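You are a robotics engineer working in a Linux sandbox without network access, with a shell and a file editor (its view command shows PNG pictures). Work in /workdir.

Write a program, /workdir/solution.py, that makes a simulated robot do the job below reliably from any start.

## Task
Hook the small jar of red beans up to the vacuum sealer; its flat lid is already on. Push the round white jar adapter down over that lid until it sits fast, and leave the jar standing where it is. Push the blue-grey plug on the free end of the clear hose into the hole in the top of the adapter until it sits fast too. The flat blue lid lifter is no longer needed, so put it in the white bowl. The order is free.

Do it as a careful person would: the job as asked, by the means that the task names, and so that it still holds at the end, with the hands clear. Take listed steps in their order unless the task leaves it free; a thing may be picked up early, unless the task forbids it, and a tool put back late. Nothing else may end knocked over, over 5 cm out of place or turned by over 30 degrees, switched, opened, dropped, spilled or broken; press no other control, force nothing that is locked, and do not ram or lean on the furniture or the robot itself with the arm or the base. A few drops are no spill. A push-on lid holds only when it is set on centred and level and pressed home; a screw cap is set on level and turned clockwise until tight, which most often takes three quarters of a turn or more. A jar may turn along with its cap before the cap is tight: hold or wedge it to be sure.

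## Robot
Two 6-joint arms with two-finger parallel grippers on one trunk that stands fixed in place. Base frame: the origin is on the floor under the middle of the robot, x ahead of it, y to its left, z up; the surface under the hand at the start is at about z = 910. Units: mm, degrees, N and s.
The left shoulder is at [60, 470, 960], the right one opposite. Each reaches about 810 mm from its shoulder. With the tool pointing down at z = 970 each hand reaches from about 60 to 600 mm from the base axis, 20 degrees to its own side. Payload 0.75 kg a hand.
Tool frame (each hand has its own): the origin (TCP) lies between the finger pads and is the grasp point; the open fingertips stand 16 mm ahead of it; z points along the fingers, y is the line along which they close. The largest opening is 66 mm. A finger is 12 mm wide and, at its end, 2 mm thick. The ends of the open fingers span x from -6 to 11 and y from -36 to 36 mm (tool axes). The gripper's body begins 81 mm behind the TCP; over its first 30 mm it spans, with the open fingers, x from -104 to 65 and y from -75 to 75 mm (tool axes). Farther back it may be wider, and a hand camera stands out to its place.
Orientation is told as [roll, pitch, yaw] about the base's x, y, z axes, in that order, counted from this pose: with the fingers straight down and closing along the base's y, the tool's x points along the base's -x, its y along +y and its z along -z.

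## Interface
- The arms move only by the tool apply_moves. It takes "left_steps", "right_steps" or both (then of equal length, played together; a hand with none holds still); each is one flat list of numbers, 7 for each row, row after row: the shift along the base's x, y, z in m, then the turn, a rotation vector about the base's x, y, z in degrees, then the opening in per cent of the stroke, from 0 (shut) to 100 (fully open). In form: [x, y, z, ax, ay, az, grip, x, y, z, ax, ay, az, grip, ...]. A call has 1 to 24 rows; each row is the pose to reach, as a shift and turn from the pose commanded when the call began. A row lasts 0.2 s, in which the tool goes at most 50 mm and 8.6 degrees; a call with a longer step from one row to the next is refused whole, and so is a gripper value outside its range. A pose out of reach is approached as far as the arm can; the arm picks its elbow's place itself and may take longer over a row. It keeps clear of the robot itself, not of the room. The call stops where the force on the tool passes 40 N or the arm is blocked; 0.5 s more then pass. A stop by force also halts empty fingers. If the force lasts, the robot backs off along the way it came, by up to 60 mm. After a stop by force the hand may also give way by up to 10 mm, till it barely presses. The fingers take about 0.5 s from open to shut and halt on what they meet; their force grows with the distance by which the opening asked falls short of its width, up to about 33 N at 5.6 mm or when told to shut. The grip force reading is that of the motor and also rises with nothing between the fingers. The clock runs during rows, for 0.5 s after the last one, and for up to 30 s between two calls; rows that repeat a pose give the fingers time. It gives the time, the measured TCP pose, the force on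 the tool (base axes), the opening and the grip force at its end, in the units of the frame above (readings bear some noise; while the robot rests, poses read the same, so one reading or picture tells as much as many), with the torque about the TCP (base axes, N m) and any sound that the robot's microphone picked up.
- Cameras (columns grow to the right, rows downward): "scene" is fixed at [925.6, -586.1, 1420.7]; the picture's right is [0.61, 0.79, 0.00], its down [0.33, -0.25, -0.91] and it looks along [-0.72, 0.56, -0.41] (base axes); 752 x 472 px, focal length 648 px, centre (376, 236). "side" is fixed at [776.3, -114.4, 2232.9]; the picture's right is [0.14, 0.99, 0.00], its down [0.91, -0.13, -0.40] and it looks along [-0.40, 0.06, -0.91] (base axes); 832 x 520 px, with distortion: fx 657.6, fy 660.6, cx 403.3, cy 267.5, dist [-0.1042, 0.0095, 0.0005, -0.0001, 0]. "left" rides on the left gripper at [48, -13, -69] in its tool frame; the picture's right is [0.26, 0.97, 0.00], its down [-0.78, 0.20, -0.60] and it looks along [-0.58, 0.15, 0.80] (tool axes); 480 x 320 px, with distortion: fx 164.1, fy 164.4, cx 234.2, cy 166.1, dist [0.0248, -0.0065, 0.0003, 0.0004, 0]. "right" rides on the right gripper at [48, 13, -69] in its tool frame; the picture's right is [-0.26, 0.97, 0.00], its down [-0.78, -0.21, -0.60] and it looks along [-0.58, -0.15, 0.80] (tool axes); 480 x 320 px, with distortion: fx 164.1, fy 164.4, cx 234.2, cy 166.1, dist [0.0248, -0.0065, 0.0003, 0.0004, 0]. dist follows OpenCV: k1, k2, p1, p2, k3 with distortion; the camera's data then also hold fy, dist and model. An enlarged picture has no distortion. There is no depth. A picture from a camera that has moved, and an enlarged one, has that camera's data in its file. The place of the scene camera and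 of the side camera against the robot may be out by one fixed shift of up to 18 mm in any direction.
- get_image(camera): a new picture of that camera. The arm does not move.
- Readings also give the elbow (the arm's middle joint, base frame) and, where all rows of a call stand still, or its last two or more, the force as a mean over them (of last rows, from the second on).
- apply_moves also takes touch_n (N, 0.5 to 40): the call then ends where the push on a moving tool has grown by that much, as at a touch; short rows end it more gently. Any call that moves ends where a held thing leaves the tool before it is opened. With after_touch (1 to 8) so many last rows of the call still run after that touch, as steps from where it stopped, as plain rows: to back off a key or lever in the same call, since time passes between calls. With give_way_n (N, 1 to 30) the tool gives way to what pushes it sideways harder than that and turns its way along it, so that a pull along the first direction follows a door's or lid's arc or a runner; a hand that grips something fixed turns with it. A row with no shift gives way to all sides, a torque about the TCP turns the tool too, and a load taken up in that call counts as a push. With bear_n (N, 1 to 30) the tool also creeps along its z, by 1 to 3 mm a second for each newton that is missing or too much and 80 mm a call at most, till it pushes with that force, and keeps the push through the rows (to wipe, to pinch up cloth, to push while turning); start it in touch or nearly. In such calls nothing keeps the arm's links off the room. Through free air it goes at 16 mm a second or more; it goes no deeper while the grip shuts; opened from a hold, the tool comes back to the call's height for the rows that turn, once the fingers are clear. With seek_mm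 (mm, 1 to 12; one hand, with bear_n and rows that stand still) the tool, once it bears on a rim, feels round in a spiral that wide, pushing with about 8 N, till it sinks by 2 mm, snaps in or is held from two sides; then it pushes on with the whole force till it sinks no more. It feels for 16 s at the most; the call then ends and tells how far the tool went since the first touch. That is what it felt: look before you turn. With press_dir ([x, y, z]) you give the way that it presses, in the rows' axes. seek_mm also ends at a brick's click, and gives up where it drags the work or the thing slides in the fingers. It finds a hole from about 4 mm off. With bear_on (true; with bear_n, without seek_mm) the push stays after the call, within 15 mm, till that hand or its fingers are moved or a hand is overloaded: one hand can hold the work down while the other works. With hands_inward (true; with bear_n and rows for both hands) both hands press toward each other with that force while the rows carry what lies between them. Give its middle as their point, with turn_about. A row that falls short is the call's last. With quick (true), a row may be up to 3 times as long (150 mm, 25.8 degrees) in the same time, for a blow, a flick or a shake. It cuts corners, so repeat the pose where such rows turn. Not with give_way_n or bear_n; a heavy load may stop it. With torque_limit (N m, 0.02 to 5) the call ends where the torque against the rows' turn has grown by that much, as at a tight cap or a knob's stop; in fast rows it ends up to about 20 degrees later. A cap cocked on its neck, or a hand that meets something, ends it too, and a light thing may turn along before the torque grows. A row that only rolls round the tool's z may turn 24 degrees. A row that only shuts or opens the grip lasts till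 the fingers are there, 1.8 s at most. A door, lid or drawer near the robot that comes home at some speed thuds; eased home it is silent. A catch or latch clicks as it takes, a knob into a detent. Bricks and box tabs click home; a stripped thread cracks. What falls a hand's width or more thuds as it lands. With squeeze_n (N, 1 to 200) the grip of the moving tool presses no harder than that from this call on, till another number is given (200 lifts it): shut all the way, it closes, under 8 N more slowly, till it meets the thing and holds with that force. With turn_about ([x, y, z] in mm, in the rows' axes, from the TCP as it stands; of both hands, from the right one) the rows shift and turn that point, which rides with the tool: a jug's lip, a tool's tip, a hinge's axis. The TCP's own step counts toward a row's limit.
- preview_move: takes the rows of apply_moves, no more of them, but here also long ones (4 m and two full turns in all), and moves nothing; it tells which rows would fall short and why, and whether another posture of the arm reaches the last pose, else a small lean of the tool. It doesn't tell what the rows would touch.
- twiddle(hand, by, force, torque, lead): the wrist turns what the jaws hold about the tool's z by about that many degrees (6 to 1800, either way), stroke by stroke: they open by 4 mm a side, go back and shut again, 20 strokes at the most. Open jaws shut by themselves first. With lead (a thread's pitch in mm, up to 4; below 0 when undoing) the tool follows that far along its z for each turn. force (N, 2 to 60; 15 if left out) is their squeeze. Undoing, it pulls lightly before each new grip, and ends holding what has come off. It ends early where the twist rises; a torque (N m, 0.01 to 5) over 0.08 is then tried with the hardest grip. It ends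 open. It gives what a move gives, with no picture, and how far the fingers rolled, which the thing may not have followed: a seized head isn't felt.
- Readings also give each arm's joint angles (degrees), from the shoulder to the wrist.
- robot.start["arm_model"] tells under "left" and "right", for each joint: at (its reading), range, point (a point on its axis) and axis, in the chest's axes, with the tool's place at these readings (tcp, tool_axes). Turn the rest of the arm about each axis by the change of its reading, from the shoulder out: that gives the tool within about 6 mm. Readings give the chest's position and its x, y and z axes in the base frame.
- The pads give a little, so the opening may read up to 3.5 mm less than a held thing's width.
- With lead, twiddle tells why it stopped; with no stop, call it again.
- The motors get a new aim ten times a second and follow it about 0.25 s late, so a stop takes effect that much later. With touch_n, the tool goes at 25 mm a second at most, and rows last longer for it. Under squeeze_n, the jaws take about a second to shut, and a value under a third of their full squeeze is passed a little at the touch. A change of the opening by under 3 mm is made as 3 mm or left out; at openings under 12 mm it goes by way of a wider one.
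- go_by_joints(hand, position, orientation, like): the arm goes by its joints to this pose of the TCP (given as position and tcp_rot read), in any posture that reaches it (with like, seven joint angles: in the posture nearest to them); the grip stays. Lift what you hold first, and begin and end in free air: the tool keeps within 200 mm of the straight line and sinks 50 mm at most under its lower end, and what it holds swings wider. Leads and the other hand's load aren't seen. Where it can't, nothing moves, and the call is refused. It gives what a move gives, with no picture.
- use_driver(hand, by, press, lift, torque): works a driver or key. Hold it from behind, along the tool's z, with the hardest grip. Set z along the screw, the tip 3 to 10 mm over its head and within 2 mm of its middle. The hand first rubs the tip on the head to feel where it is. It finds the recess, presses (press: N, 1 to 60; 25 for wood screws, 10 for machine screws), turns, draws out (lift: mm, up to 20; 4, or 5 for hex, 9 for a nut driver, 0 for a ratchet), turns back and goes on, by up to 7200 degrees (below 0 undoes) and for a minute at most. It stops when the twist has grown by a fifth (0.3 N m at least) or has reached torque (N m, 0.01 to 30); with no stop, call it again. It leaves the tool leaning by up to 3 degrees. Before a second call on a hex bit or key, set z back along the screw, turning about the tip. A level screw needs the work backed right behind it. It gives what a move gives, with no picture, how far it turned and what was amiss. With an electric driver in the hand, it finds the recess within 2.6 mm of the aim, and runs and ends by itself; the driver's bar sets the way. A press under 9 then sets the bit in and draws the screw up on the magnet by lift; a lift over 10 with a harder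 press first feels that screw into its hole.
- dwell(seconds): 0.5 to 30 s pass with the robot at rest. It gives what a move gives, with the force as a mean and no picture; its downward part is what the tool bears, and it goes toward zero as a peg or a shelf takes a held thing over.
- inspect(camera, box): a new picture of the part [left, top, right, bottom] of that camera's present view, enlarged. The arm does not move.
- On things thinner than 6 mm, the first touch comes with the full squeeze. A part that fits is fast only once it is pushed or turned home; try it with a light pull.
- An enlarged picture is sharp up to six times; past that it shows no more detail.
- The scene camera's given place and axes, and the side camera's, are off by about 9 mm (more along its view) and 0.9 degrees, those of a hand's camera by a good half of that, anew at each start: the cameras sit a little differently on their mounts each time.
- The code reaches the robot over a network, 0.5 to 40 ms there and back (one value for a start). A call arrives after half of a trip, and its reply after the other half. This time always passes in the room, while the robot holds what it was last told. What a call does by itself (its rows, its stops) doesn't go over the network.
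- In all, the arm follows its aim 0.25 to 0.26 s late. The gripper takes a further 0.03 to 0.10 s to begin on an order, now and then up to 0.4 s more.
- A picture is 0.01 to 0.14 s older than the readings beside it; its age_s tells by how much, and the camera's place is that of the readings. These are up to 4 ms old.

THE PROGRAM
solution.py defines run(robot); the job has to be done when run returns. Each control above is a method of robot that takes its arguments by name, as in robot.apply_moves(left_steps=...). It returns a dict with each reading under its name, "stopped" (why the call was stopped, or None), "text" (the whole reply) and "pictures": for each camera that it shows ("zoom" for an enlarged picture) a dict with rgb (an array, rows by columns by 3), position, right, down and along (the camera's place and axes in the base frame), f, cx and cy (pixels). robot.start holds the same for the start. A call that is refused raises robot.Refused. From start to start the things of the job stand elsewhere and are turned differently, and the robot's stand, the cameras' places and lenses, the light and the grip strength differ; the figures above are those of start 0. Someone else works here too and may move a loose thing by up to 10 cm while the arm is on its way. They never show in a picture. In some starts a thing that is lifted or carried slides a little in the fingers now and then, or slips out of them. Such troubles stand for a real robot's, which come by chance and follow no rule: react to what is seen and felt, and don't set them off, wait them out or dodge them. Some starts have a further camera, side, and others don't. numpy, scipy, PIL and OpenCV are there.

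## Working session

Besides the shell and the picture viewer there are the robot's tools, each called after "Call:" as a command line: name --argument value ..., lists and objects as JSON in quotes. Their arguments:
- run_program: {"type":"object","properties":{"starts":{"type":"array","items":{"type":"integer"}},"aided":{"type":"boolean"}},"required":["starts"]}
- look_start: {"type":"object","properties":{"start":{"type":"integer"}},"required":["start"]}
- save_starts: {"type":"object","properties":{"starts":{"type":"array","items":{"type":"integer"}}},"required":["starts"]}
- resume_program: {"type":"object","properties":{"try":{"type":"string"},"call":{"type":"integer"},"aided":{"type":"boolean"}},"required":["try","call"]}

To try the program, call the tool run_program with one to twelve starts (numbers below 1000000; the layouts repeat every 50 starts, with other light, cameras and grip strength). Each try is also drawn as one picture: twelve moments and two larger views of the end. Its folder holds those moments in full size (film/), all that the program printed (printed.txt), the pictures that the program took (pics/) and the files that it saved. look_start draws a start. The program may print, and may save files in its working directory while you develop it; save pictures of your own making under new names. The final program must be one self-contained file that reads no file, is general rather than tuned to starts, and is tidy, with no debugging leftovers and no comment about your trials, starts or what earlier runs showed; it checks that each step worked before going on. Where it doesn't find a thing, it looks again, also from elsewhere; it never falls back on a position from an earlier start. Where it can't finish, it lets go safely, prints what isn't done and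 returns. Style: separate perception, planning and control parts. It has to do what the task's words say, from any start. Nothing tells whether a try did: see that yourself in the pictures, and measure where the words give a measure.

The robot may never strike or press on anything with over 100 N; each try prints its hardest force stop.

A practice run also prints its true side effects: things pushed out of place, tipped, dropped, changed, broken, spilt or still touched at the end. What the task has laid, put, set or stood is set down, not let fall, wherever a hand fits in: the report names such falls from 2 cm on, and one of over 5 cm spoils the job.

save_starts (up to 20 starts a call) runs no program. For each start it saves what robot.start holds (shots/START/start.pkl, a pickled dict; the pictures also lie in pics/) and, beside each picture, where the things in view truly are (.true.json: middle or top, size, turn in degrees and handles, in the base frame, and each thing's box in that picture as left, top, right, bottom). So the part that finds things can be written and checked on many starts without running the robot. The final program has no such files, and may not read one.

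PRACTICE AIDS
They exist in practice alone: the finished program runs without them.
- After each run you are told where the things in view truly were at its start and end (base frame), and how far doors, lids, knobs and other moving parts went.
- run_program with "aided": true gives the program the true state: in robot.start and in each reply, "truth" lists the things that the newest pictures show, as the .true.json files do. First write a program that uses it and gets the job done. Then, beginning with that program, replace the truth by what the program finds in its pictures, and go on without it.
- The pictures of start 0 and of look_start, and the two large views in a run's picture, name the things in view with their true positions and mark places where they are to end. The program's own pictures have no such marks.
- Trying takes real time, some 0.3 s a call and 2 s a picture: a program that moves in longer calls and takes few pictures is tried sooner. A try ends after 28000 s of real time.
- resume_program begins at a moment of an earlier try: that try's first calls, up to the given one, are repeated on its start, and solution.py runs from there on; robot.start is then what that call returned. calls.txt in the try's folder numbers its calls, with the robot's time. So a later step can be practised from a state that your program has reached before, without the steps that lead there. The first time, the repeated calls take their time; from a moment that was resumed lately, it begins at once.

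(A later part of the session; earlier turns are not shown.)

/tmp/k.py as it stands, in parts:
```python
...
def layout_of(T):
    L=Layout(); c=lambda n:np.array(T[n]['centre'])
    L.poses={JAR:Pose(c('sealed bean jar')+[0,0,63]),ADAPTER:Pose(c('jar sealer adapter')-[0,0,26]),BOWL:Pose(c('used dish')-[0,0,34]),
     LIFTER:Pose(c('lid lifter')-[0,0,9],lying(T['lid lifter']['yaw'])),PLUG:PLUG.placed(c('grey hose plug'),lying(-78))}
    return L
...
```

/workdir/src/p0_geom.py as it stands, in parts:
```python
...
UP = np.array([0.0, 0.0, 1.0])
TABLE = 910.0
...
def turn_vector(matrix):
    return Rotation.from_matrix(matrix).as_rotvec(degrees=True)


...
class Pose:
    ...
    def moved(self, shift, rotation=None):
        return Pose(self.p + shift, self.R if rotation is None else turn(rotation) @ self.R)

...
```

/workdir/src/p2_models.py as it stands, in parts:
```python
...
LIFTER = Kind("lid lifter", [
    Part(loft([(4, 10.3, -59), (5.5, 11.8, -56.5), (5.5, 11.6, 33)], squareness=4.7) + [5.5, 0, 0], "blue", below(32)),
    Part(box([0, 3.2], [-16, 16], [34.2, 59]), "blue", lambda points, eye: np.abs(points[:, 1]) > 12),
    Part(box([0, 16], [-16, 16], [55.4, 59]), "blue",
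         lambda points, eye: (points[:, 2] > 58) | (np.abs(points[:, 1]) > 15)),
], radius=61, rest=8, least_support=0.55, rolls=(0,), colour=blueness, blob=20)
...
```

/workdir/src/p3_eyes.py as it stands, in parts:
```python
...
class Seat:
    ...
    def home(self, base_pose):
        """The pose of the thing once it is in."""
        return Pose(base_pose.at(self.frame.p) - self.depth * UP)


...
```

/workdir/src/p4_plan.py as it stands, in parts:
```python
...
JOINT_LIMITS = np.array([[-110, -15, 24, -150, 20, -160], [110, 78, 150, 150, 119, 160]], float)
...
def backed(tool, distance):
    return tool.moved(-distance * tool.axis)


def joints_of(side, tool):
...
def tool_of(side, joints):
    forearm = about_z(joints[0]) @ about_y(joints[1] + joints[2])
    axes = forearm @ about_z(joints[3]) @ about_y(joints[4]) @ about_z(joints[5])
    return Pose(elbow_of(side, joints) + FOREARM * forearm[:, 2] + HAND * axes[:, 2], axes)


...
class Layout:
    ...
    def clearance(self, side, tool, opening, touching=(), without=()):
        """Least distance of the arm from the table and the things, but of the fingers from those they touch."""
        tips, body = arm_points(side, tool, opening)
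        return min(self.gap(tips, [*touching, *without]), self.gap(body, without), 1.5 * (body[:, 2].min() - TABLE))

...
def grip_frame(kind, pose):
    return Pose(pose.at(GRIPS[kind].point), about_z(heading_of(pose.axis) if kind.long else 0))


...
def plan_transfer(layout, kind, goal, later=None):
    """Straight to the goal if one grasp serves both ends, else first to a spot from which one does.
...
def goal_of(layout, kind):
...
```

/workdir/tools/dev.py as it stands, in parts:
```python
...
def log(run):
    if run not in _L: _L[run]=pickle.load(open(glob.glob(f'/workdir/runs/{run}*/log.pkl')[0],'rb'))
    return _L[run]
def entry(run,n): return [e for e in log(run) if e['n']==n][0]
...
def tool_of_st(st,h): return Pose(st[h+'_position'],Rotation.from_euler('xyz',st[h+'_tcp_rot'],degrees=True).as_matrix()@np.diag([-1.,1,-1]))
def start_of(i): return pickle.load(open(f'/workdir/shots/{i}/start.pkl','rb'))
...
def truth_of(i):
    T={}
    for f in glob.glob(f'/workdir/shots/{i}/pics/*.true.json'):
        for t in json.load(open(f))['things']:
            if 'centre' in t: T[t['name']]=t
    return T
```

```bash
cd /workdir; grep -v -E '^ *[0-9]+ +[0-9]+s {4,}(move|right|scene|left)' runs/017_start0/dbg.txt | cut -c1-150; python tools/gf.py 017_start31 4 31 35 110 118 119 145 161 183 192 222 223 224 230 252 253 254
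```

```text
  3    4s glimpse bowl [ 362.4 -214.2  944. ] err [-10.6  -7.2   0. ] tilt 0.5 
  5    4s glimpse adapter [453.1 -10.9 936. ] err [-12.9  -6.9   0. ] tilt 0.3 
  7    4s glimpse lid lifter [282.1  11.5 918. ] err [ -8.9 -13.5  -1. ] head -164 pitch -0 roll 0 
  9    4s glimpse jar [ 321.1  191.7 1033. ] err [-17.9  -2.3   0. ] tilt 0.5 
 11    4s glimpse plug [428.1 326.7 916. ] err [-13.9 -12.3   0. ] head -80 pitch -0 roll -0 
 13   16s mount right [-1.3 -7.7  9.5] [-0.   0.5 -0.1] 0.9005636560417825
 14   16s check right bowl [ 365.9 -205.3  944. ] err [-7.1  1.7  0. ] tilt 1.7 sup 0.91 seen 1.00
 16   20s check right adapter [459.3  -3.5 934.5] err [-6.7  0.5 -1.5] tilt 1.2 sup 0.87 seen 1.00
 20   32s mount left [ 5.2  1.5 -3.5] [ 0.1  0.5 -0. ] 0.9670175658170261
 21   32s check left lid lifter [289.3  29.2 912.1] err [-1.7  4.2 -6.9] head -164 pitch 1 roll -4 sup 0.94 seen 1.00
 23   35s check left jar [ 338.8  196.3 1026.1] err [-0.2  2.3 -6.9] tilt 1.1 sup 0.86 seen 1.00
 25   38s check left plug [436.  341.3 915. ] err [-6.   2.3 -1. ] head -81 pitch -4 roll 7 sup 1.00 seen 1.00
 26   44s take lid lifter right final True cost 1.0 [68. 49. 49. -8. 76. 53.]
 27   45s TROUBLE the right hand has no free way
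 34   54s glimpse bowl [ 362.5 -214.2  944. ] err [-10.5  -7.2   0. ] tilt 0.5 
 36   54s glimpse adapter [453.1 -10.8 936. ] err [-12.9  -6.8   0. ] tilt 0.3 
 38   54s glimpse lid lifter [282.1  11.4 918. ] err [ -8.9 -13.6  -1. ] head -164 pitch -0 roll 0 
 40   54s glimpse jar [ 321.2  191.6 1033. ] err [-17.8  -2.4   0. ] tilt 0.5 
 42   54s glimpse plug [427.4 327.9 916. ] err [-14.6 -11.1   0. ] head -80 pitch -0 roll -1 
 44   64s check right bowl [ 365.5 -205.   944. ] err [-7.5  2.   0. ] tilt 1.7 sup 0.91 seen 1.00
 46   68s check right adapter [459.3  -3.8 934.5] err [-6.7  0.2 -1.5] tilt 1.1 sup 0.86 seen 1.00
 50   80s check left lid lifter [289.7  29.4 912. ] err [-1.3  4.4 -7. ] head -164 pitch 1 roll -3 sup 0.94 seen 1.00
 52   83s check left jar [ 338.9  196.2 1025.9] err [-0.1  2.2 -7.1] tilt 1.3 sup 0.88 seen 1.00
 54   86s check left plug [435.9 341.3 915. ] err [-6.1  2.3 -1. ] head -81 pitch -4 roll 6 sup 0.98 seen 1.00
 55   91s take lid lifter right final True cost 1.0 [68. 49. 49. -8. 76. 53.]
 56   92s TROUBLE the right hand has no free way
 56   92s take adapter left final True cost 0.0 [-45.  48.  48. -18.  57.  36.]
 59   99s standoff 110 adapter [463.9   0.7 931.8] err [-2.1  4.7 -4.2] tilt 1.3 sup 0.88 seen 1.00
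 62  101s standoff 40 adapter [464.4  -0.7 932. ] err [-1.6  3.3 -4. ] tilt 1.4 sup 0.88 seen 1.00
 64  103s standoff 10 adapter [465.   -1.3 932.2] err [-1.   2.7 -3.8] tilt 2.0 sup 0.88 seen 1.00
 66  105s miss [ 2.3 -1.3 -0.6]
 67  106s width 39.8
 69  111s carried adapter [-34.   3.  76. -21.  76.  41.]
 74  121s    GAP [ 4.9 -3.1 70.3] ax [0.2 0.2] true [ 3.9 -2.1 68.7] tilt 1 F [6.7, -7.5, 3.0] op 39.8
 77  123s    GAP [ 0.4  0.4 62.7] ax [0.2 0.2] true [-0.1  1.9 60.7] tilt 0 F [13.0, -7.8, 8.4] op 39.6
 80  126s    GAP [-1.4  0.5 21.3] ax [0.2 0.1] true [-2.1  0.9 20.7] tilt 0 F [13.8, -8.3, 6.6] op 39.6
 86  130s    GAP [-0.3  0.5  4.2] ax [ 0.6 -0. ] true [-0.3  1.   3.7] tilt 1 F [13.9, -7.8, 5.3] op 39.6
 89  132s    GAP [-1.6  0.5  0.2] ax [ 0.9 -0. ] true [-1.4  0.  -0.3] tilt 1 F [2.9, -0.7, 8.6] op 39.6
 92  133s    GAP [ 1.2 -0.6 -0.8] ax [-0.8 -0.2] true [ 0.4  0.1 -2.3] tilt 1 F [3.5, -3.7, 12.5] op 39.6
 95  135s    GAP [ 0.4  0.4 -1.6] ax [-2.2  0.6] true [-1.   0.7 -2.3] tilt 3 F [9.1, -5.3, 13.4] op 39.6
 99  137s    GAP [-1.9  2.1  9.9] ax [-1.7  0.1] true [-2.2  2.   9.7] tilt 2 F [0.6, 0.3, -9.5] op 39.6
102  139s    GAP [ 0.6 -0.2  6. ] ax [-0.1 -0. ] true [1.  0.  5.7] tilt 0 F [-11.8, 5.6, -8.2] op 39.6
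105  140s    GAP [0.5 0.5 2. ] ax [0. 0.] true [-0.   1.   1.7] tilt 0 F [12.2, -7.2, 5.6] op 39.6
108  142s    GAP [-0.4  1.1 -5.4] ax [0.1 0. ] true [-0.   1.  -6.3] tilt 0 F [13.0, -7.3, 5.7] op 39.6
111  144s    GAP [ -1.    0.5 -10.2] ax [0.1 0.1] true [ -1.   -0.1 -10.3] tilt 0 F [0.9, 0.9, 6.7] op 39.6
114  145s    GAP [ -0.2  -0.4 -14.4] ax [ 0.2 -0.5] true [ -0.1  -0.8 -14.3] tilt 0 F [3.2, -1.7, 13.3] op 39.6
117  150s adapter released ja[339 194 971] t0 ad[ 339  195 1042] t0 pl[442 339 916] t90 li[291  25 919] t0 bo[ 373 -207  944] t0
121  154s press look adapter [ 335.8  198.1 1040.5] err [-3.2  3.1 -1.5] tilt 1.7 sup 0.82 seen 1.00
123  156s press look adapter [ 336.5  197.5 1040.5] err [-2.5  2.5 -1.5] tilt 2.0 sup 0.80 seen 0.84
126  160s bear 4 [ 338.3  195.1 1079.8] [10.3, -11.1, 12.5] snaps 0 None ja[339 194 971] t0 ad[ 339  195 1042] t0 pl[442 339 916] t90 li[291  25 919] 
127  163s bear 8 [ 338.2  195.5 1079.7] [10.8, -10.4, 15.2] snaps 0 None ja[339 194 971] t0 ad[ 339  195 1042] t0 pl[442 339 916] t90 li[291  25 919] 
128  165s bear 12 [ 338.1  195.8 1079.7] [8.8, -9.0, 21.0] snaps 0 None ja[339 194 971] t0 ad[ 338  195 1042] t0 pl[442 339 916] t90 li[291  25 919] t
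129  168s bear 16 [ 337.9  196.  1079.7] [7.0, -8.5, 24.4] snaps 0 None ja[339 194 971] t0 ad[ 338  195 1042] t0 pl[442 339 916] t90 li[291  25 919] t
130  170s >> heard: snap
130  170s bear 20 [ 337.9  196.  1079.8] [7.5, -5.3, 26.8] snaps 1 None ja[339 194 971] t0 ad[ 339  195 1042] t0 pl[442 339 916] t90 li[291  25 919] t
133  174s adapter pressed ja[339 194 971] t0 ad[ 339  194 1044] t0 pl[442 339 916] t90 li[291  25 919] t0 bo[ 373 -207  944] t0
135  182s take plug left final True cost 1.0 [-24.  27.  84.   9.  74.  54.]
139  190s standoff 110 plug [439.8 344.2 917. ] err [-2.2  5.2  1. ] head -81 pitch -7 roll 5 sup 0.96 seen 1.00
142  193s standoff 40 plug [440.4 342.8 917.9] err [-1.6  3.8  1.9] head -81 pitch -8 roll 3 sup 0.89 seen 1.00
144  194s standoff 10 plug [440.5 342.6 918. ] err [-1.5  3.6  2. ] head -81 pitch -7 roll 2 sup 0.77 seen 1.00
145  195s miss [-0.9 -0.6 -0.5]
146  196s width 16.2
149  206s carried plug [-13.  13.  95. -80.  92. 106.]
154  214s    GAP [ 5.2  1.1 40.7] ax [ 3.8 -1.7] true [ 4.7  1.6 41.9] tilt 3 F [-1.5, 0.3, 3.3] op 16.2
159  218s    GAP [-0.2  0.6 34.8] ax [ 0.6 -0.3] true [-1.2  1.1 35.8] tilt 1 F [15.7, -1.3, 0.1] op 16.2
166  223s    GAP [ 0.8  1.  14.1] ax [0.3 0.1] true [-0.1  1.  14.8] tilt 2 F [4.4, -0.9, -8.6] op 16.2
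171  227s    GAP [ 0.2 -0.   4.4] ax [-1.   0.2] true [ 0.4 -0.1  4.8] tilt 2 F [-6.8, 2.7, 0.6] op 16.2
175  229s    GAP [ 0.4 -0.3  1.1] ax [-1.3  1.7] true [ 0.4 -0.6  1.8] tilt 2 F [0.7, -1.5, 5.0] op 16.2
179  231s    GAP [ 0.  -0.  -0.2] ax [-2.3  2.2] true [-0.2  0.2  0.8] tilt 2 F [1.1, 0.4, 6.0] op 16.2
183  233s    GAP [ 0.2 -0.3 -0.8] ax [-2.4  2.4] true [-0.2  0.2 -0.2] tilt 2 F [1.8, -0.3, 8.1] op 16.2
188  236s    GAP [0.8 0.1 6.9] ax [-1.2  1. ] true [ 0.4 -0.3  7.8] tilt 2 F [1.9, -0.9, -8.5] op 16.2
193  239s    GAP [-0.2 -0.4  5. ] ax [ 0.1 -0.2] true [-1.   0.1  5.8] tilt 1 F [2.1, -0.5, 5.3] op 16.2
197  241s    GAP [ 0.6 -0.5  1.5] ax [-0.3  0.5] true [ 0.1 -0.2  1.8] tilt 1 F [1.7, -1.2, 5.7] op 16.2
201  244s    GAP [ 0.1  0.  -0.5] ax [-0.8  1.2] true [ 0.3 -0.4  0.8] tilt 1 F [2.8, -2.9, 7.0] op 16.2
205  246s    GAP [-0.   0.  -1.3] ax [-0.8  1.5] true [ 0.3 -0.5 -0.2] tilt 1 F [0.3, 0.1, 8.2] op 16.2
206  250s bear 4 [ 341.7  204.4 1089.5] [1.3, 1.0, 8.8] snaps 1 None ja[339 194 971] t0 ad[ 339  194 1044] t0 pl[ 339  194 1083] t1 li[291  25 919] t0
207  252s bear 8 [ 341.6  204.3 1088.9] [2.3, 0.0, 13.3] snaps 1 None ja[339 194 971] t0 ad[ 339  194 1044] t0 pl[ 339  194 1083] t1 li[291  25 919] t
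208  255s bear 12 [ 341.4  204.4 1087.8] [1.4, 2.8, 15.5] snaps 1 None ja[339 194 971] t0 ad[ 339  194 1044] t0 pl[ 339  194 1082] t2 li[291  25 919] 
209  257s bear 16 [ 341.4  204.6 1087. ] [0.5, 3.8, 22.4] snaps 1 None ja[339 194 971] t0 ad[ 339  194 1044] t0 pl[ 339  194 1081] t3 li[291  25 919] 
210  260s >> heard: snap
210  260s bear 20 [ 341.8  204.5 1082.9] [1.7, 3.7, 26.9] snaps 2 None ja[339 194 971] t0 ad[ 339  194 1044] t0 pl[ 339  194 1077] t3 li[291  25 919] 
211  262s bear 2 [ 341.9  204.4 1082.9] [-3.5, 1.1, 7.5] snaps 2 None ja[339 194 971] t0 ad[ 339  194 1044] t0 pl[ 339  194 1077] t2 li[291  25 919] t
214  262s    GAP [ 0.1 -0.3 -7.8] ax [-0.2  2.9] true [ 0.1 -1.  -7.2] tilt 2 F [-3.5, 1.1, 7.5] op 16.2
220  284s END cpu 52
```

View /workdir/view/m.png

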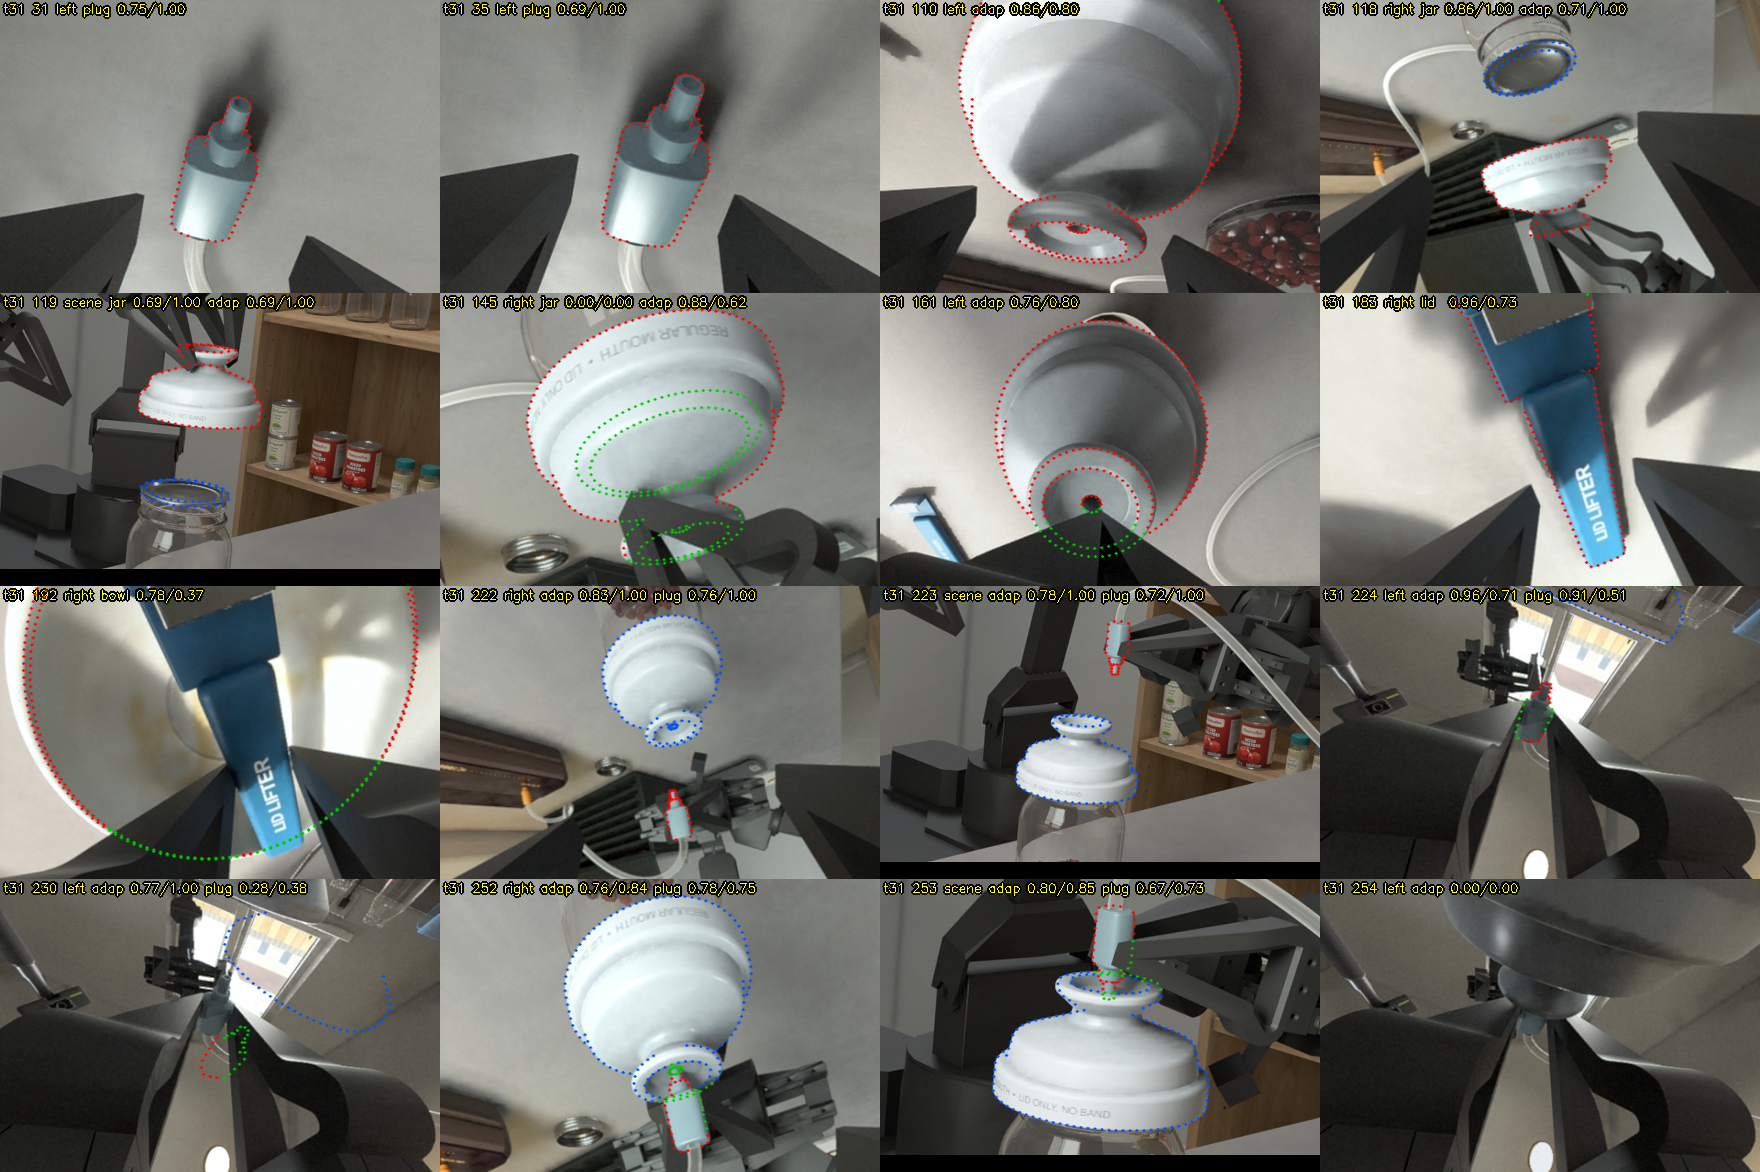

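```bash
cd /workdir && cat > /tmp/j.py <<'E'
exec(open('/workdir/tools/dev.py').read())
def track(run,side='left'):
    s=start_of(int(run.split('start')[1])%50); L=log(run); cmd=None; out=[]
    meas=tool_of_st(s,side); cmd=meas
    for e in L:
        if e['name']!='apply_moves' or side+'_steps' not in e['kw']: continue
        r=np.array(e['kw'][side+'_steps']).reshape(-1,7)[-1]; c0,m0=cmd,meas
        cmd=cmd.moved(r[:3]*1000,r[3:6]); meas=tool_of_st(e['st'],side)
        J=lambda p:joints_of(side,p)
        q=J(meas); jac=[]
        for k in range(6):
            t=tool_of(side,q+.01*np.eye(6)[k]); jac.append(np.r_[(t.p-meas.p)/1000,np.radians(turn_vector(t.R@meas.R.T))]/np.radians(.01))
        t0=tool_of(side,q); 
        tau=-np.array(jac)@np.r_[e['st'][side+'_ft_force'],e['st'][side+'_wrist_torque']]
        out.append((e['n'],J(cmd)-J(c0),q-J(m0),J(cmd)-q,tau,'bear_n' in e['kw']))
    return out
if __name__=='__main__':
  for run,lo,hi in (('017_start0',69,112),('017_start31',218,270)):
    for n,dc,dm,e,tau,b in track(run):
        if lo<=n<=hi: print(n,'cmd',dc,'meas',dm,'e',e,'tau',tau[:3])
E
python /tmp/j.py
```

```text
69 cmd [  9.85 -46.37  36.39  -3.84  13.04   6.57] meas [ 10.16 -46.24  34.96  -3.73  13.82   6.14] e [-0.74 -1.45  0.38  1.01 -0.95 -0.58] tau [-0.64 -0.14  4.74]
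75 cmd [-0.06 -1.41  3.04 -0.14 -1.55  0.54] meas [ 0.02 -1.41  2.93 -0.02 -1.12  0.39] e [-0.82 -1.45  0.49  0.9  -1.38 -0.43] tau [-1.29 -0.04  4.52]
78 cmd [-0.1  -0.92  8.74 -0.99 -7.34  2.87] meas [-0.15 -0.85  8.7  -1.03 -7.28  2.97] e [-0.78 -1.52  0.53  0.93 -1.44 -0.53] tau [-1.35 -0.25  4.65]
81 cmd [ 0.1   1.87  2.78 -0.59 -2.7   1.3 ] meas [ 0.04 -0.04  3.   -0.8  -2.6   1.65] e [-0.72  0.38  0.31  1.15 -1.54 -0.88] tau [0.16 1.66 1.69]
82 cmd [ 0.36  0.36 -0.48 -0.1   0.08  0.23] meas [ 0.19  0.64 -0.07  0.06 -0.11  0.16] e [-0.56  0.1  -0.1   0.99 -1.35 -0.81] tau [ 1.27 -1.25 -4.46]
83 cmd [-0.29  0.   -0.72  0.17  0.63 -0.39] meas [ 0.05  0.04 -0.77  0.03  0.48 -0.22] e [-0.9   0.07 -0.05  1.13 -1.2  -0.97] tau [ 0.78 -1.29 -5.15]
84 cmd [-0.14 -1.63  0.77  0.06 -0.14 -0.1 ] meas [-0.22 -0.01  0.25  0.25 -0.06 -0.29] e [-0.83 -1.56  0.47  0.94 -1.28 -0.78] tau [-1.5  -0.43  4.39]
87 cmd [-0.1   1.75  0.56 -0.13 -0.59  0.23] meas [ 0.03 -0.02  0.74 -0.34 -0.48  0.34] e [-0.95  0.21  0.29  1.15 -1.39 -0.89] tau [-0.45  2.53  3.32]
90 cmd [ 0.31  0.34  0.85 -0.23 -0.87  0.51] meas [ 0.05 -0.03  0.59 -0.51 -1.    0.89] e [-0.7   0.58  0.55  1.42 -1.26 -1.26] tau [0.18 3.96 5.41]
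93 cmd [-0.06 -1.87  2.28 -0.4  -2.02  0.88] meas [-0.05 -1.4   1.96 -0.22 -2.03  0.67] e [-0.7   0.12  0.87  1.24 -1.25 -1.05] tau [-0.88  3.62  6.85]
96 cmd [-0.02 -1.43 -2.41  0.46  1.87 -0.9 ] meas [ 0.07 -0.03 -1.17  0.34  1.9  -0.69] e [-0.79 -1.28 -0.37  1.35 -1.28 -1.26] tau [ 0.18 -3.07 -3.24]
97 cmd [-0.    0.01 -1.06  0.2   0.98 -0.45] meas [-0.05  0.02 -1.18  0.28  1.02 -0.5 ] e [-0.74 -1.29 -0.25  1.28 -1.32 -1.21] tau [-0.41 -3.29 -3.21]
100 cmd [ 0.57  3.09 -1.06 -1.01  1.08  0.19] meas [ 0.43  1.41 -0.87 -0.8   0.74 -0.2 ] e [-0.6   0.39 -0.43  1.06 -0.98 -0.83] tau [ 1.54 -1.07 -4.97]
103 cmd [-0.05 -1.77  1.59 -0.15 -0.92  0.37] meas [ 0.09  0.12  0.55 -0.04 -0.41  0.25] e [-0.74 -1.5   0.61  0.95 -1.49 -0.71] tau [-1.22 -0.08  4.21]
106 cmd [-0.22  0.02  1.31 -0.21 -1.28  0.46] meas [-0.11 -0.03  1.39 -0.11 -1.26  0.37] e [-0.85 -1.45  0.53  0.84 -1.51 -0.62] tau [-1.41 -0.04  4.47]
109 cmd [-0.11  1.84  1.08 -0.25 -1.2   0.46] meas [ 0.01  0.01  0.94 -0.48 -0.9   0.5 ] e [-0.97  0.38  0.67  1.07 -1.82 -0.67] tau [-0.28  2.13  2.16]
112 cmd [ 0.03  0.35  1.13 -0.36 -1.34  0.72] meas [ 0.06  0.08  0.98 -0.69 -1.41  0.79] e [-1.    0.65  0.82  1.41 -1.75 -0.74] tau [-0.25  4.26  5.27]
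218 cmd [  0.23  -0.74  25.54 -25.77  -6.44  17.65] meas [  0.16  -1.39  23.91 -26.44  -5.09  17.76] e [ 0.02 -2.   -1.45 -0.78 -0.84 -3.42] tau [-0.21  1.13  1.35]
225 cmd [-1.97 -3.6   5.18 -0.42 -1.42  3.03] meas [-1.62 -1.49  5.11 -0.15 -0.75  3.18] e [-0.33 -4.1  -1.38 -1.04 -1.52 -3.57] tau [-3.01 -3.55  1.13]
226 cmd [-0.33  1.55 -0.44 -0.17 -0.3  -0.07] meas [-0.34 -0.06  0.11 -0.12 -0.19  0.09] e [-0.31 -2.49 -1.94 -1.09 -1.62 -3.73] tau [ 0.6   1.33 -0.37]
227 cmd [ 0.02  0.33 -0.58 -0.03 -0.02 -0.26] meas [-0.08  0.28 -0.52 -0.09 -0.08 -0.18] e [-0.22 -2.45 -2.   -1.02 -1.56 -3.81] tau [ 2.32  2.05 -1.81]
231 cmd [0.09 1.91 2.39 0.6  0.51 3.78] meas [-0.07  2.14  1.32  0.31  0.1   3.49] e [-0.06 -2.68 -0.93 -0.73 -1.14 -3.51] tau [-0.84  0.84  1.37]
232 cmd [ 0.17 -1.72  0.34  0.15  0.18  0.36] meas [ 0.1  -0.01  0.53  0.26  0.05  0.44] e [ 0.   -4.39 -1.12 -0.85 -1.01 -3.59] tau [-3.32 -3.63  1.32]
236 cmd [ 0.04  2.68  1.19 -0.29  0.96  3.39] meas [ 0.04  1.14  0.75 -0.11  1.06  3.19] e [ 0.01 -2.85 -0.68 -1.03 -1.11 -3.39] tau [-0.77  1.42  1.78]
237 cmd [-0.01  0.41 -0.61  0.04  0.02  0.23] meas [-0.02  0.44  0.06 -0.05 -0.01  0.38] e [ 0.03 -2.88 -1.34 -0.94 -1.08 -3.54] tau [ 1.81  2.21 -1.07]
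238 cmd [ 0.02 -1.64 -0.32 -0.03 -0.01 -0.26] meas [ 0.   -0.03 -0.    0.01 -0.03 -0.16] e [ 0.04 -4.49 -1.66 -0.99 -1.07 -3.64] tau [-0.26 -2.93 -1.5 ]
239 cmd [ 0.02 -0.02 -0.17 -0.02 -0.01 -0.2 ] meas [ 0.   -0.01 -0.04 -0.02  0.01  0.  ] e [ 0.06 -4.5  -1.8  -0.99 -1.08 -3.84] tau [-0.38 -2.89 -1.39]
243 cmd [-0.03  1.52  0.92  0.05  0.01  0.35] meas [ 0.02 -0.01 -0.07 -0.01  0.02 -0.03] e [ 0.01 -2.96 -0.81 -0.94 -1.09 -3.46] tau [-0.71  0.48  1.2 ]
247 cmd [-0.01  0.46  0.31  0.12  0.07  0.77] meas [0.01 0.26 0.15 0.15 0.04 0.7 ] e [-0.02 -2.77 -0.65 -0.96 -1.05 -3.38] tau [-0.75  1.58  1.78]
251 cmd [0.09 0.44 0.34 0.16 0.12 0.78] meas [-0.06  0.36  0.17 -0.28  0.28  0.68] e [ 0.14 -2.68 -0.48 -0.52 -1.22 -3.28] tau [-0.48  2.63  2.43]
255 cmd [ 0.   -2.52 -1.18 -0.25 -0.15 -1.43] meas [ 0.03 -0.89 -0.01  0.24 -0.15 -1.22] e [ 0.1  -4.31 -1.65 -1.01 -1.22 -3.49] tau [-0.17 -2.74 -1.66]
256 cmd [ 0.   -0.33 -0.25 -0.1  -0.07 -0.59] meas [-0.03 -0.32 -0.11 -0.08 -0.1  -0.62] e [ 0.13 -4.32 -1.79 -1.03 -1.18 -3.45] tau [ 0.23 -2.88 -2.02]
260 cmd [ 0.    2.04 -0.07  0.07  0.04  0.35] meas [ 0.04  0.33 -0.15 -0.02  0.    0.33] e [ 0.09 -2.61 -1.71 -0.95 -1.14 -3.43] tau [ 2.64  2.08 -1.75]
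261 cmd [-0.03  0.21 -0.09  0.   -0.01  0.12] meas [ 0.02  0.18 -0.01 -0.09 -0.01  0.06] e [ 0.04 -2.58 -1.79 -0.86 -1.15 -3.37] tau [ 2.34  2.07 -1.82]
262 cmd [-0.16  0.01 -0.   -0.02 -0.04  0.02] meas [-0.05  0.01 -0.1   0.09 -0.    0.05] e [-0.08 -2.57 -1.69 -0.97 -1.18 -3.4 ] tau [ 1.66  2.19 -0.86]
266 cmd [0.22 0.25 0.61 0.1  0.08 0.43] meas [-0.02  0.36 -0.02  0.13 -0.04  0.4 ] e [ 0.17 -2.69 -1.07 -1.   -1.06 -3.37] tau [0.5  1.47 0.26]
270 cmd [0.04 0.18 0.25 0.1  0.08 0.43] meas [ 0.03  0.24 -0.01  0.11  0.26  0.16] e [ 0.17 -2.75 -0.8  -1.02 -1.24 -3.1 ] tau [1.67 2.16 0.31]
```

```bash
cd /workdir && cat > /tmp/a.py <<'E'
exec(open('/tmp/k.py').read().split("if __name__")[0])
T=truth_of(0); L=layout_of(T)
t=plan_transfer(L,LIFTER,goal_of(L,LIFTER)); g=backed(grip_frame(LIFTER,L.poses[LIFTER])*t.grasp,110); print(t.side,joints_of(t.side,g),g.p)
start=home('right'); side='right'
for height in np.arange(min(start.p[2], g.p[2]), TABLE + 330, 15):
    ends = [np.clip(joints_of(side, end.moved(max(height - end.p[2], 0) * UP)), *JOINT_LIMITS) for end in (start, g)]
    across = [tool_of(side, joints) for joints in np.linspace(*ends, int(np.abs(ends[1] - ends[0]).max() / 3.5) + 2)]
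    print(height,ends,min(t.p[2] for t in across),min(L.clearance(side,t,38) for t in across))
e=entry('017_start0',26); print(e['kw'].keys(),e['st']['right_position'],e['st']['right_joint angles'])
E
python /tmp/a.py; grep -h -E 'right \[|scene \[|GAP' runs/017_start0/dbg.txt | head -24 | cut -c1-130
```

```text
right [69.23 45.8  32.72 -7.92 95.26 51.07] [ 275.26   20.19 1036.04]
1036.0408418567063 [array([  0.  ,  -3.96,  73.53,   0.  , 110.43,   0.  ]), array([69.23, 45.8 , 32.72, -7.92, 95.26, 51.07])] 1036.0408418567063 89.48005755739034
1051.0408418567063 [array([  0.  ,  -3.96,  73.53,   0.  , 110.43,   0.  ]), array([69.23, 47.11, 27.48, -7.99, 99.16, 50.53])] 1051.0408418567063 101.50306459157086
1066.0408418567063 [array([  0.  ,  -3.96,  73.53,   0.  , 110.43,   0.  ]), array([ 69.23,  49.2 ,  24.  ,  -8.13, 103.8 ,  49.86])] 1048.7618940363272 101.03680948830215
1081.0408418567063 [array([  0.  ,  -3.96,  73.53,   0.  , 110.43,   0.  ]), array([ 69.23,  53.5 ,  24.  ,  -8.43, 110.59,  48.82])] 1010.8884173772052 64.87642077420423
1096.0408418567063 [array([  0.  ,  -3.96,  73.53,   0.  , 110.43,   0.  ]), array([ 69.23,  56.71,  24.  ,  -8.8 , 116.2 ,  47.9 ])] 987.1607414188791 39.48165439416812
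1111.0408418567063 [array([  0.  ,  -3.96,  73.53,   0.  , 110.43,   0.  ]), array([ 69.23,  55.54,  24.  ,  -8.89, 117.35,  47.7 ])] 998.3130609623645 50.76002181656699
1126.0408418567063 [array([  0.  ,  -3.96,  73.53,   0.  , 110.43,   0.  ]), array([ 69.23,  54.41,  24.  ,  -8.98, 118.47,  47.5 ])] 1009.0769028850812 61.875096136434244
1141.0408418567063 [array([  0.  ,  -3.96,  73.53,   0.  , 110.43,   0.  ]), array([ 69.23,  53.31,  24.  ,  -9.08, 119.  ,  47.3 ])] 1018.916258332698 72.04913757663229
1156.0408418567063 [array([  0.  ,  -3.96,  73.53,   0.  , 110.43,   0.  ]), array([ 69.23,  52.24,  24.  ,  -9.18, 119.  ,  47.1 ])] 1027.9459718114067 81.29181559094307
1171.0408418567063 [array([  0.  ,  -3.89,  73.25,   0.  , 110.64,   0.  ]), array([ 69.23,  51.2 ,  24.  ,  -9.28, 119.  ,  46.91])] 1036.7044038798317 87.44769814263736
1186.0408418567063 [array([  0.  ,  -2.77,  69.11,   0.  , 113.66,   0.  ]), array([ 69.23,  50.19,  24.  ,  -9.38, 119.  ,  46.71])] 1045.195352038129 95.00818502248893
1201.0408418567063 [array([  0.  ,  -1.47,  64.69,   0.  , 116.77,   0.  ]), array([ 69.23,  49.2 ,  24.  ,  -9.49, 119.  ,  46.52])] 1053.423327341352 102.44906833721107
1216.0408418567063 [array([  0.  ,   0.04,  59.95,   0.  , 119.  ,   0.  ]), array([ 69.23,  48.25,  24.  ,  -9.59, 119.  ,  46.33])] 1061.3934376446841 109.68520894818303
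1231.0408418567063 [array([  0.  ,   1.79,  54.8 ,   0.  , 119.  ,   0.  ]), array([ 69.23,  47.32,  24.  ,  -9.7 , 119.  ,  46.14])] 1069.111280902439 115.86001374002576
dict_keys(['left_steps']) [317.3, -469.4, 1173.8] [0.2, -15.7, 0.0, 84.5, -0.1, 110.8, -0.1]
 13   16s mount right [-1.3 -7.7  9.5] [-0.   0.5 -0.1] 0.9005636560417825
 74  121s        right [  0.5 -11.3  74.9] ax [1.6 0.8] sd [1.1 2.1 1.1] jar 0.82/1.00 adapter 0.74/1.00
 74  121s        scene [ 14.6 -15.4  75.9] ax [-0.2  0.7] sd [4.5 5.8 2.7] jar 0.77/1.00 adapter 0.75/1.00
 74  121s    GAP [ 4.9 -3.1 70.3] ax [0.2 0.2] true [ 3.9 -2.1 68.7] tilt 1 F [6.7, -7.5, 3.0] op 39.8
 77  123s        right [-3.5 -7.  66.4] ax [1.5 0.5] sd [0.7 1.4 0.6] jar 0.77/1.00 adapter 0.75/0.88
 77  123s        scene [  8.6 -10.1  67.2] ax [-0.1  0.4] sd [3.4 4.4 2. ] jar 0.81/1.00 adapter 0.85/0.90
 77  123s    GAP [ 0.4  0.4 62.7] ax [0.2 0.2] true [-0.1  1.9 60.7] tilt 0 F [13.0, -7.8, 8.4] op 39.6
 80  126s        right [-5.2 -6.1 25.7] ax [ 1.7 -0.3] sd [0.7 1.3 0.7] jar 0.83/0.59 adapter 0.79/0.86
 80  126s        scene [  7.5 -10.9  26.7] ax [-0.1  0.5] sd [3.4 4.3 2.1] jar 0.71/0.62 adapter 0.83/0.91
 80  126s    GAP [-1.4  0.5 21.3] ax [0.2 0.1] true [-2.1  0.9 20.7] tilt 0 F [13.8, -8.3, 6.6] op 39.6
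 86  130s        right [-4.7 -7.6  9.3] ax [ 2.3 -0. ] sd [0.7 1.3 0.8] jar 0.77/0.20 adapter 0.81/0.86
 86  130s        scene [  9.  -11.3  10.1] ax [0.2 0.3] sd [3.4 4.3 2.2] jar 0.79/0.39 adapter 0.82/0.90
 86  130s    GAP [-0.3  0.5  4.2] ax [ 0.6 -0. ] true [-0.3  1.   3.7] tilt 1 F [13.9, -7.8, 5.3] op 39.6
 89  132s        right [-5.9 -7.7  5.4] ax [ 2.6 -0.1] sd [0.7 1.3 0.8] jar 0.00/0.00 adapter 0.82/0.87
 89  132s        scene [  7.6 -11.2   6. ] ax [0.5 0.3] sd [3.4 4.3 2.2] jar 0.90/0.21 adapter 0.84/0.90
 89  132s    GAP [-1.6  0.5  0.2] ax [ 0.9 -0. ] true [-1.4  0.  -0.3] tilt 1 F [2.9, -0.7, 8.6] op 39.6
 92  133s        right [-3.1 -8.9  4.4] ax [ 0.8 -0.2] sd [0.7 1.3 0.8] jar 0.00/0.00 adapter 0.82/0.87
 92  133s        scene [ 10.4 -12.3   5.1] ax [-1.3  0.1] sd [3.4 4.3 2.2] jar 0.69/0.17 adapter 0.83/0.90
 92  133s    GAP [ 1.2 -0.6 -0.8] ax [-0.8 -0.2] true [ 0.4  0.1 -2.3] tilt 1 F [3.5, -3.7, 12.5] op 39.6
 95  135s        right [-4.  -7.8  3.6] ax [-0.6  0.7] sd [0.7 1.3 0.8] jar 0.00/0.00 adapter 0.83/0.87
 95  135s        scene [  9.5 -11.3   4.3] ax [-2.6  0.9] sd [3.4 4.3 2.2] jar 0.80/0.19 adapter 0.83/0.90
 95  135s    GAP [ 0.4  0.4 -1.6] ax [-2.2  0.6] true [-1.   0.7 -2.3] tilt 3 F [9.1, -5.3, 13.4] op 39.6
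 99  137s        right [-6.2 -6.2 14.8] ax [-0.4  0.2] sd [0.7 1.3 0.8] jar 0.96/0.28 adapter 0.82/0.87
 99  137s        scene [ 7.3 -9.7 15.7] ax [-2.   0.4] sd [3.4 4.3 2.2] jar 0.83/0.42 adapter 0.86/0.91
```

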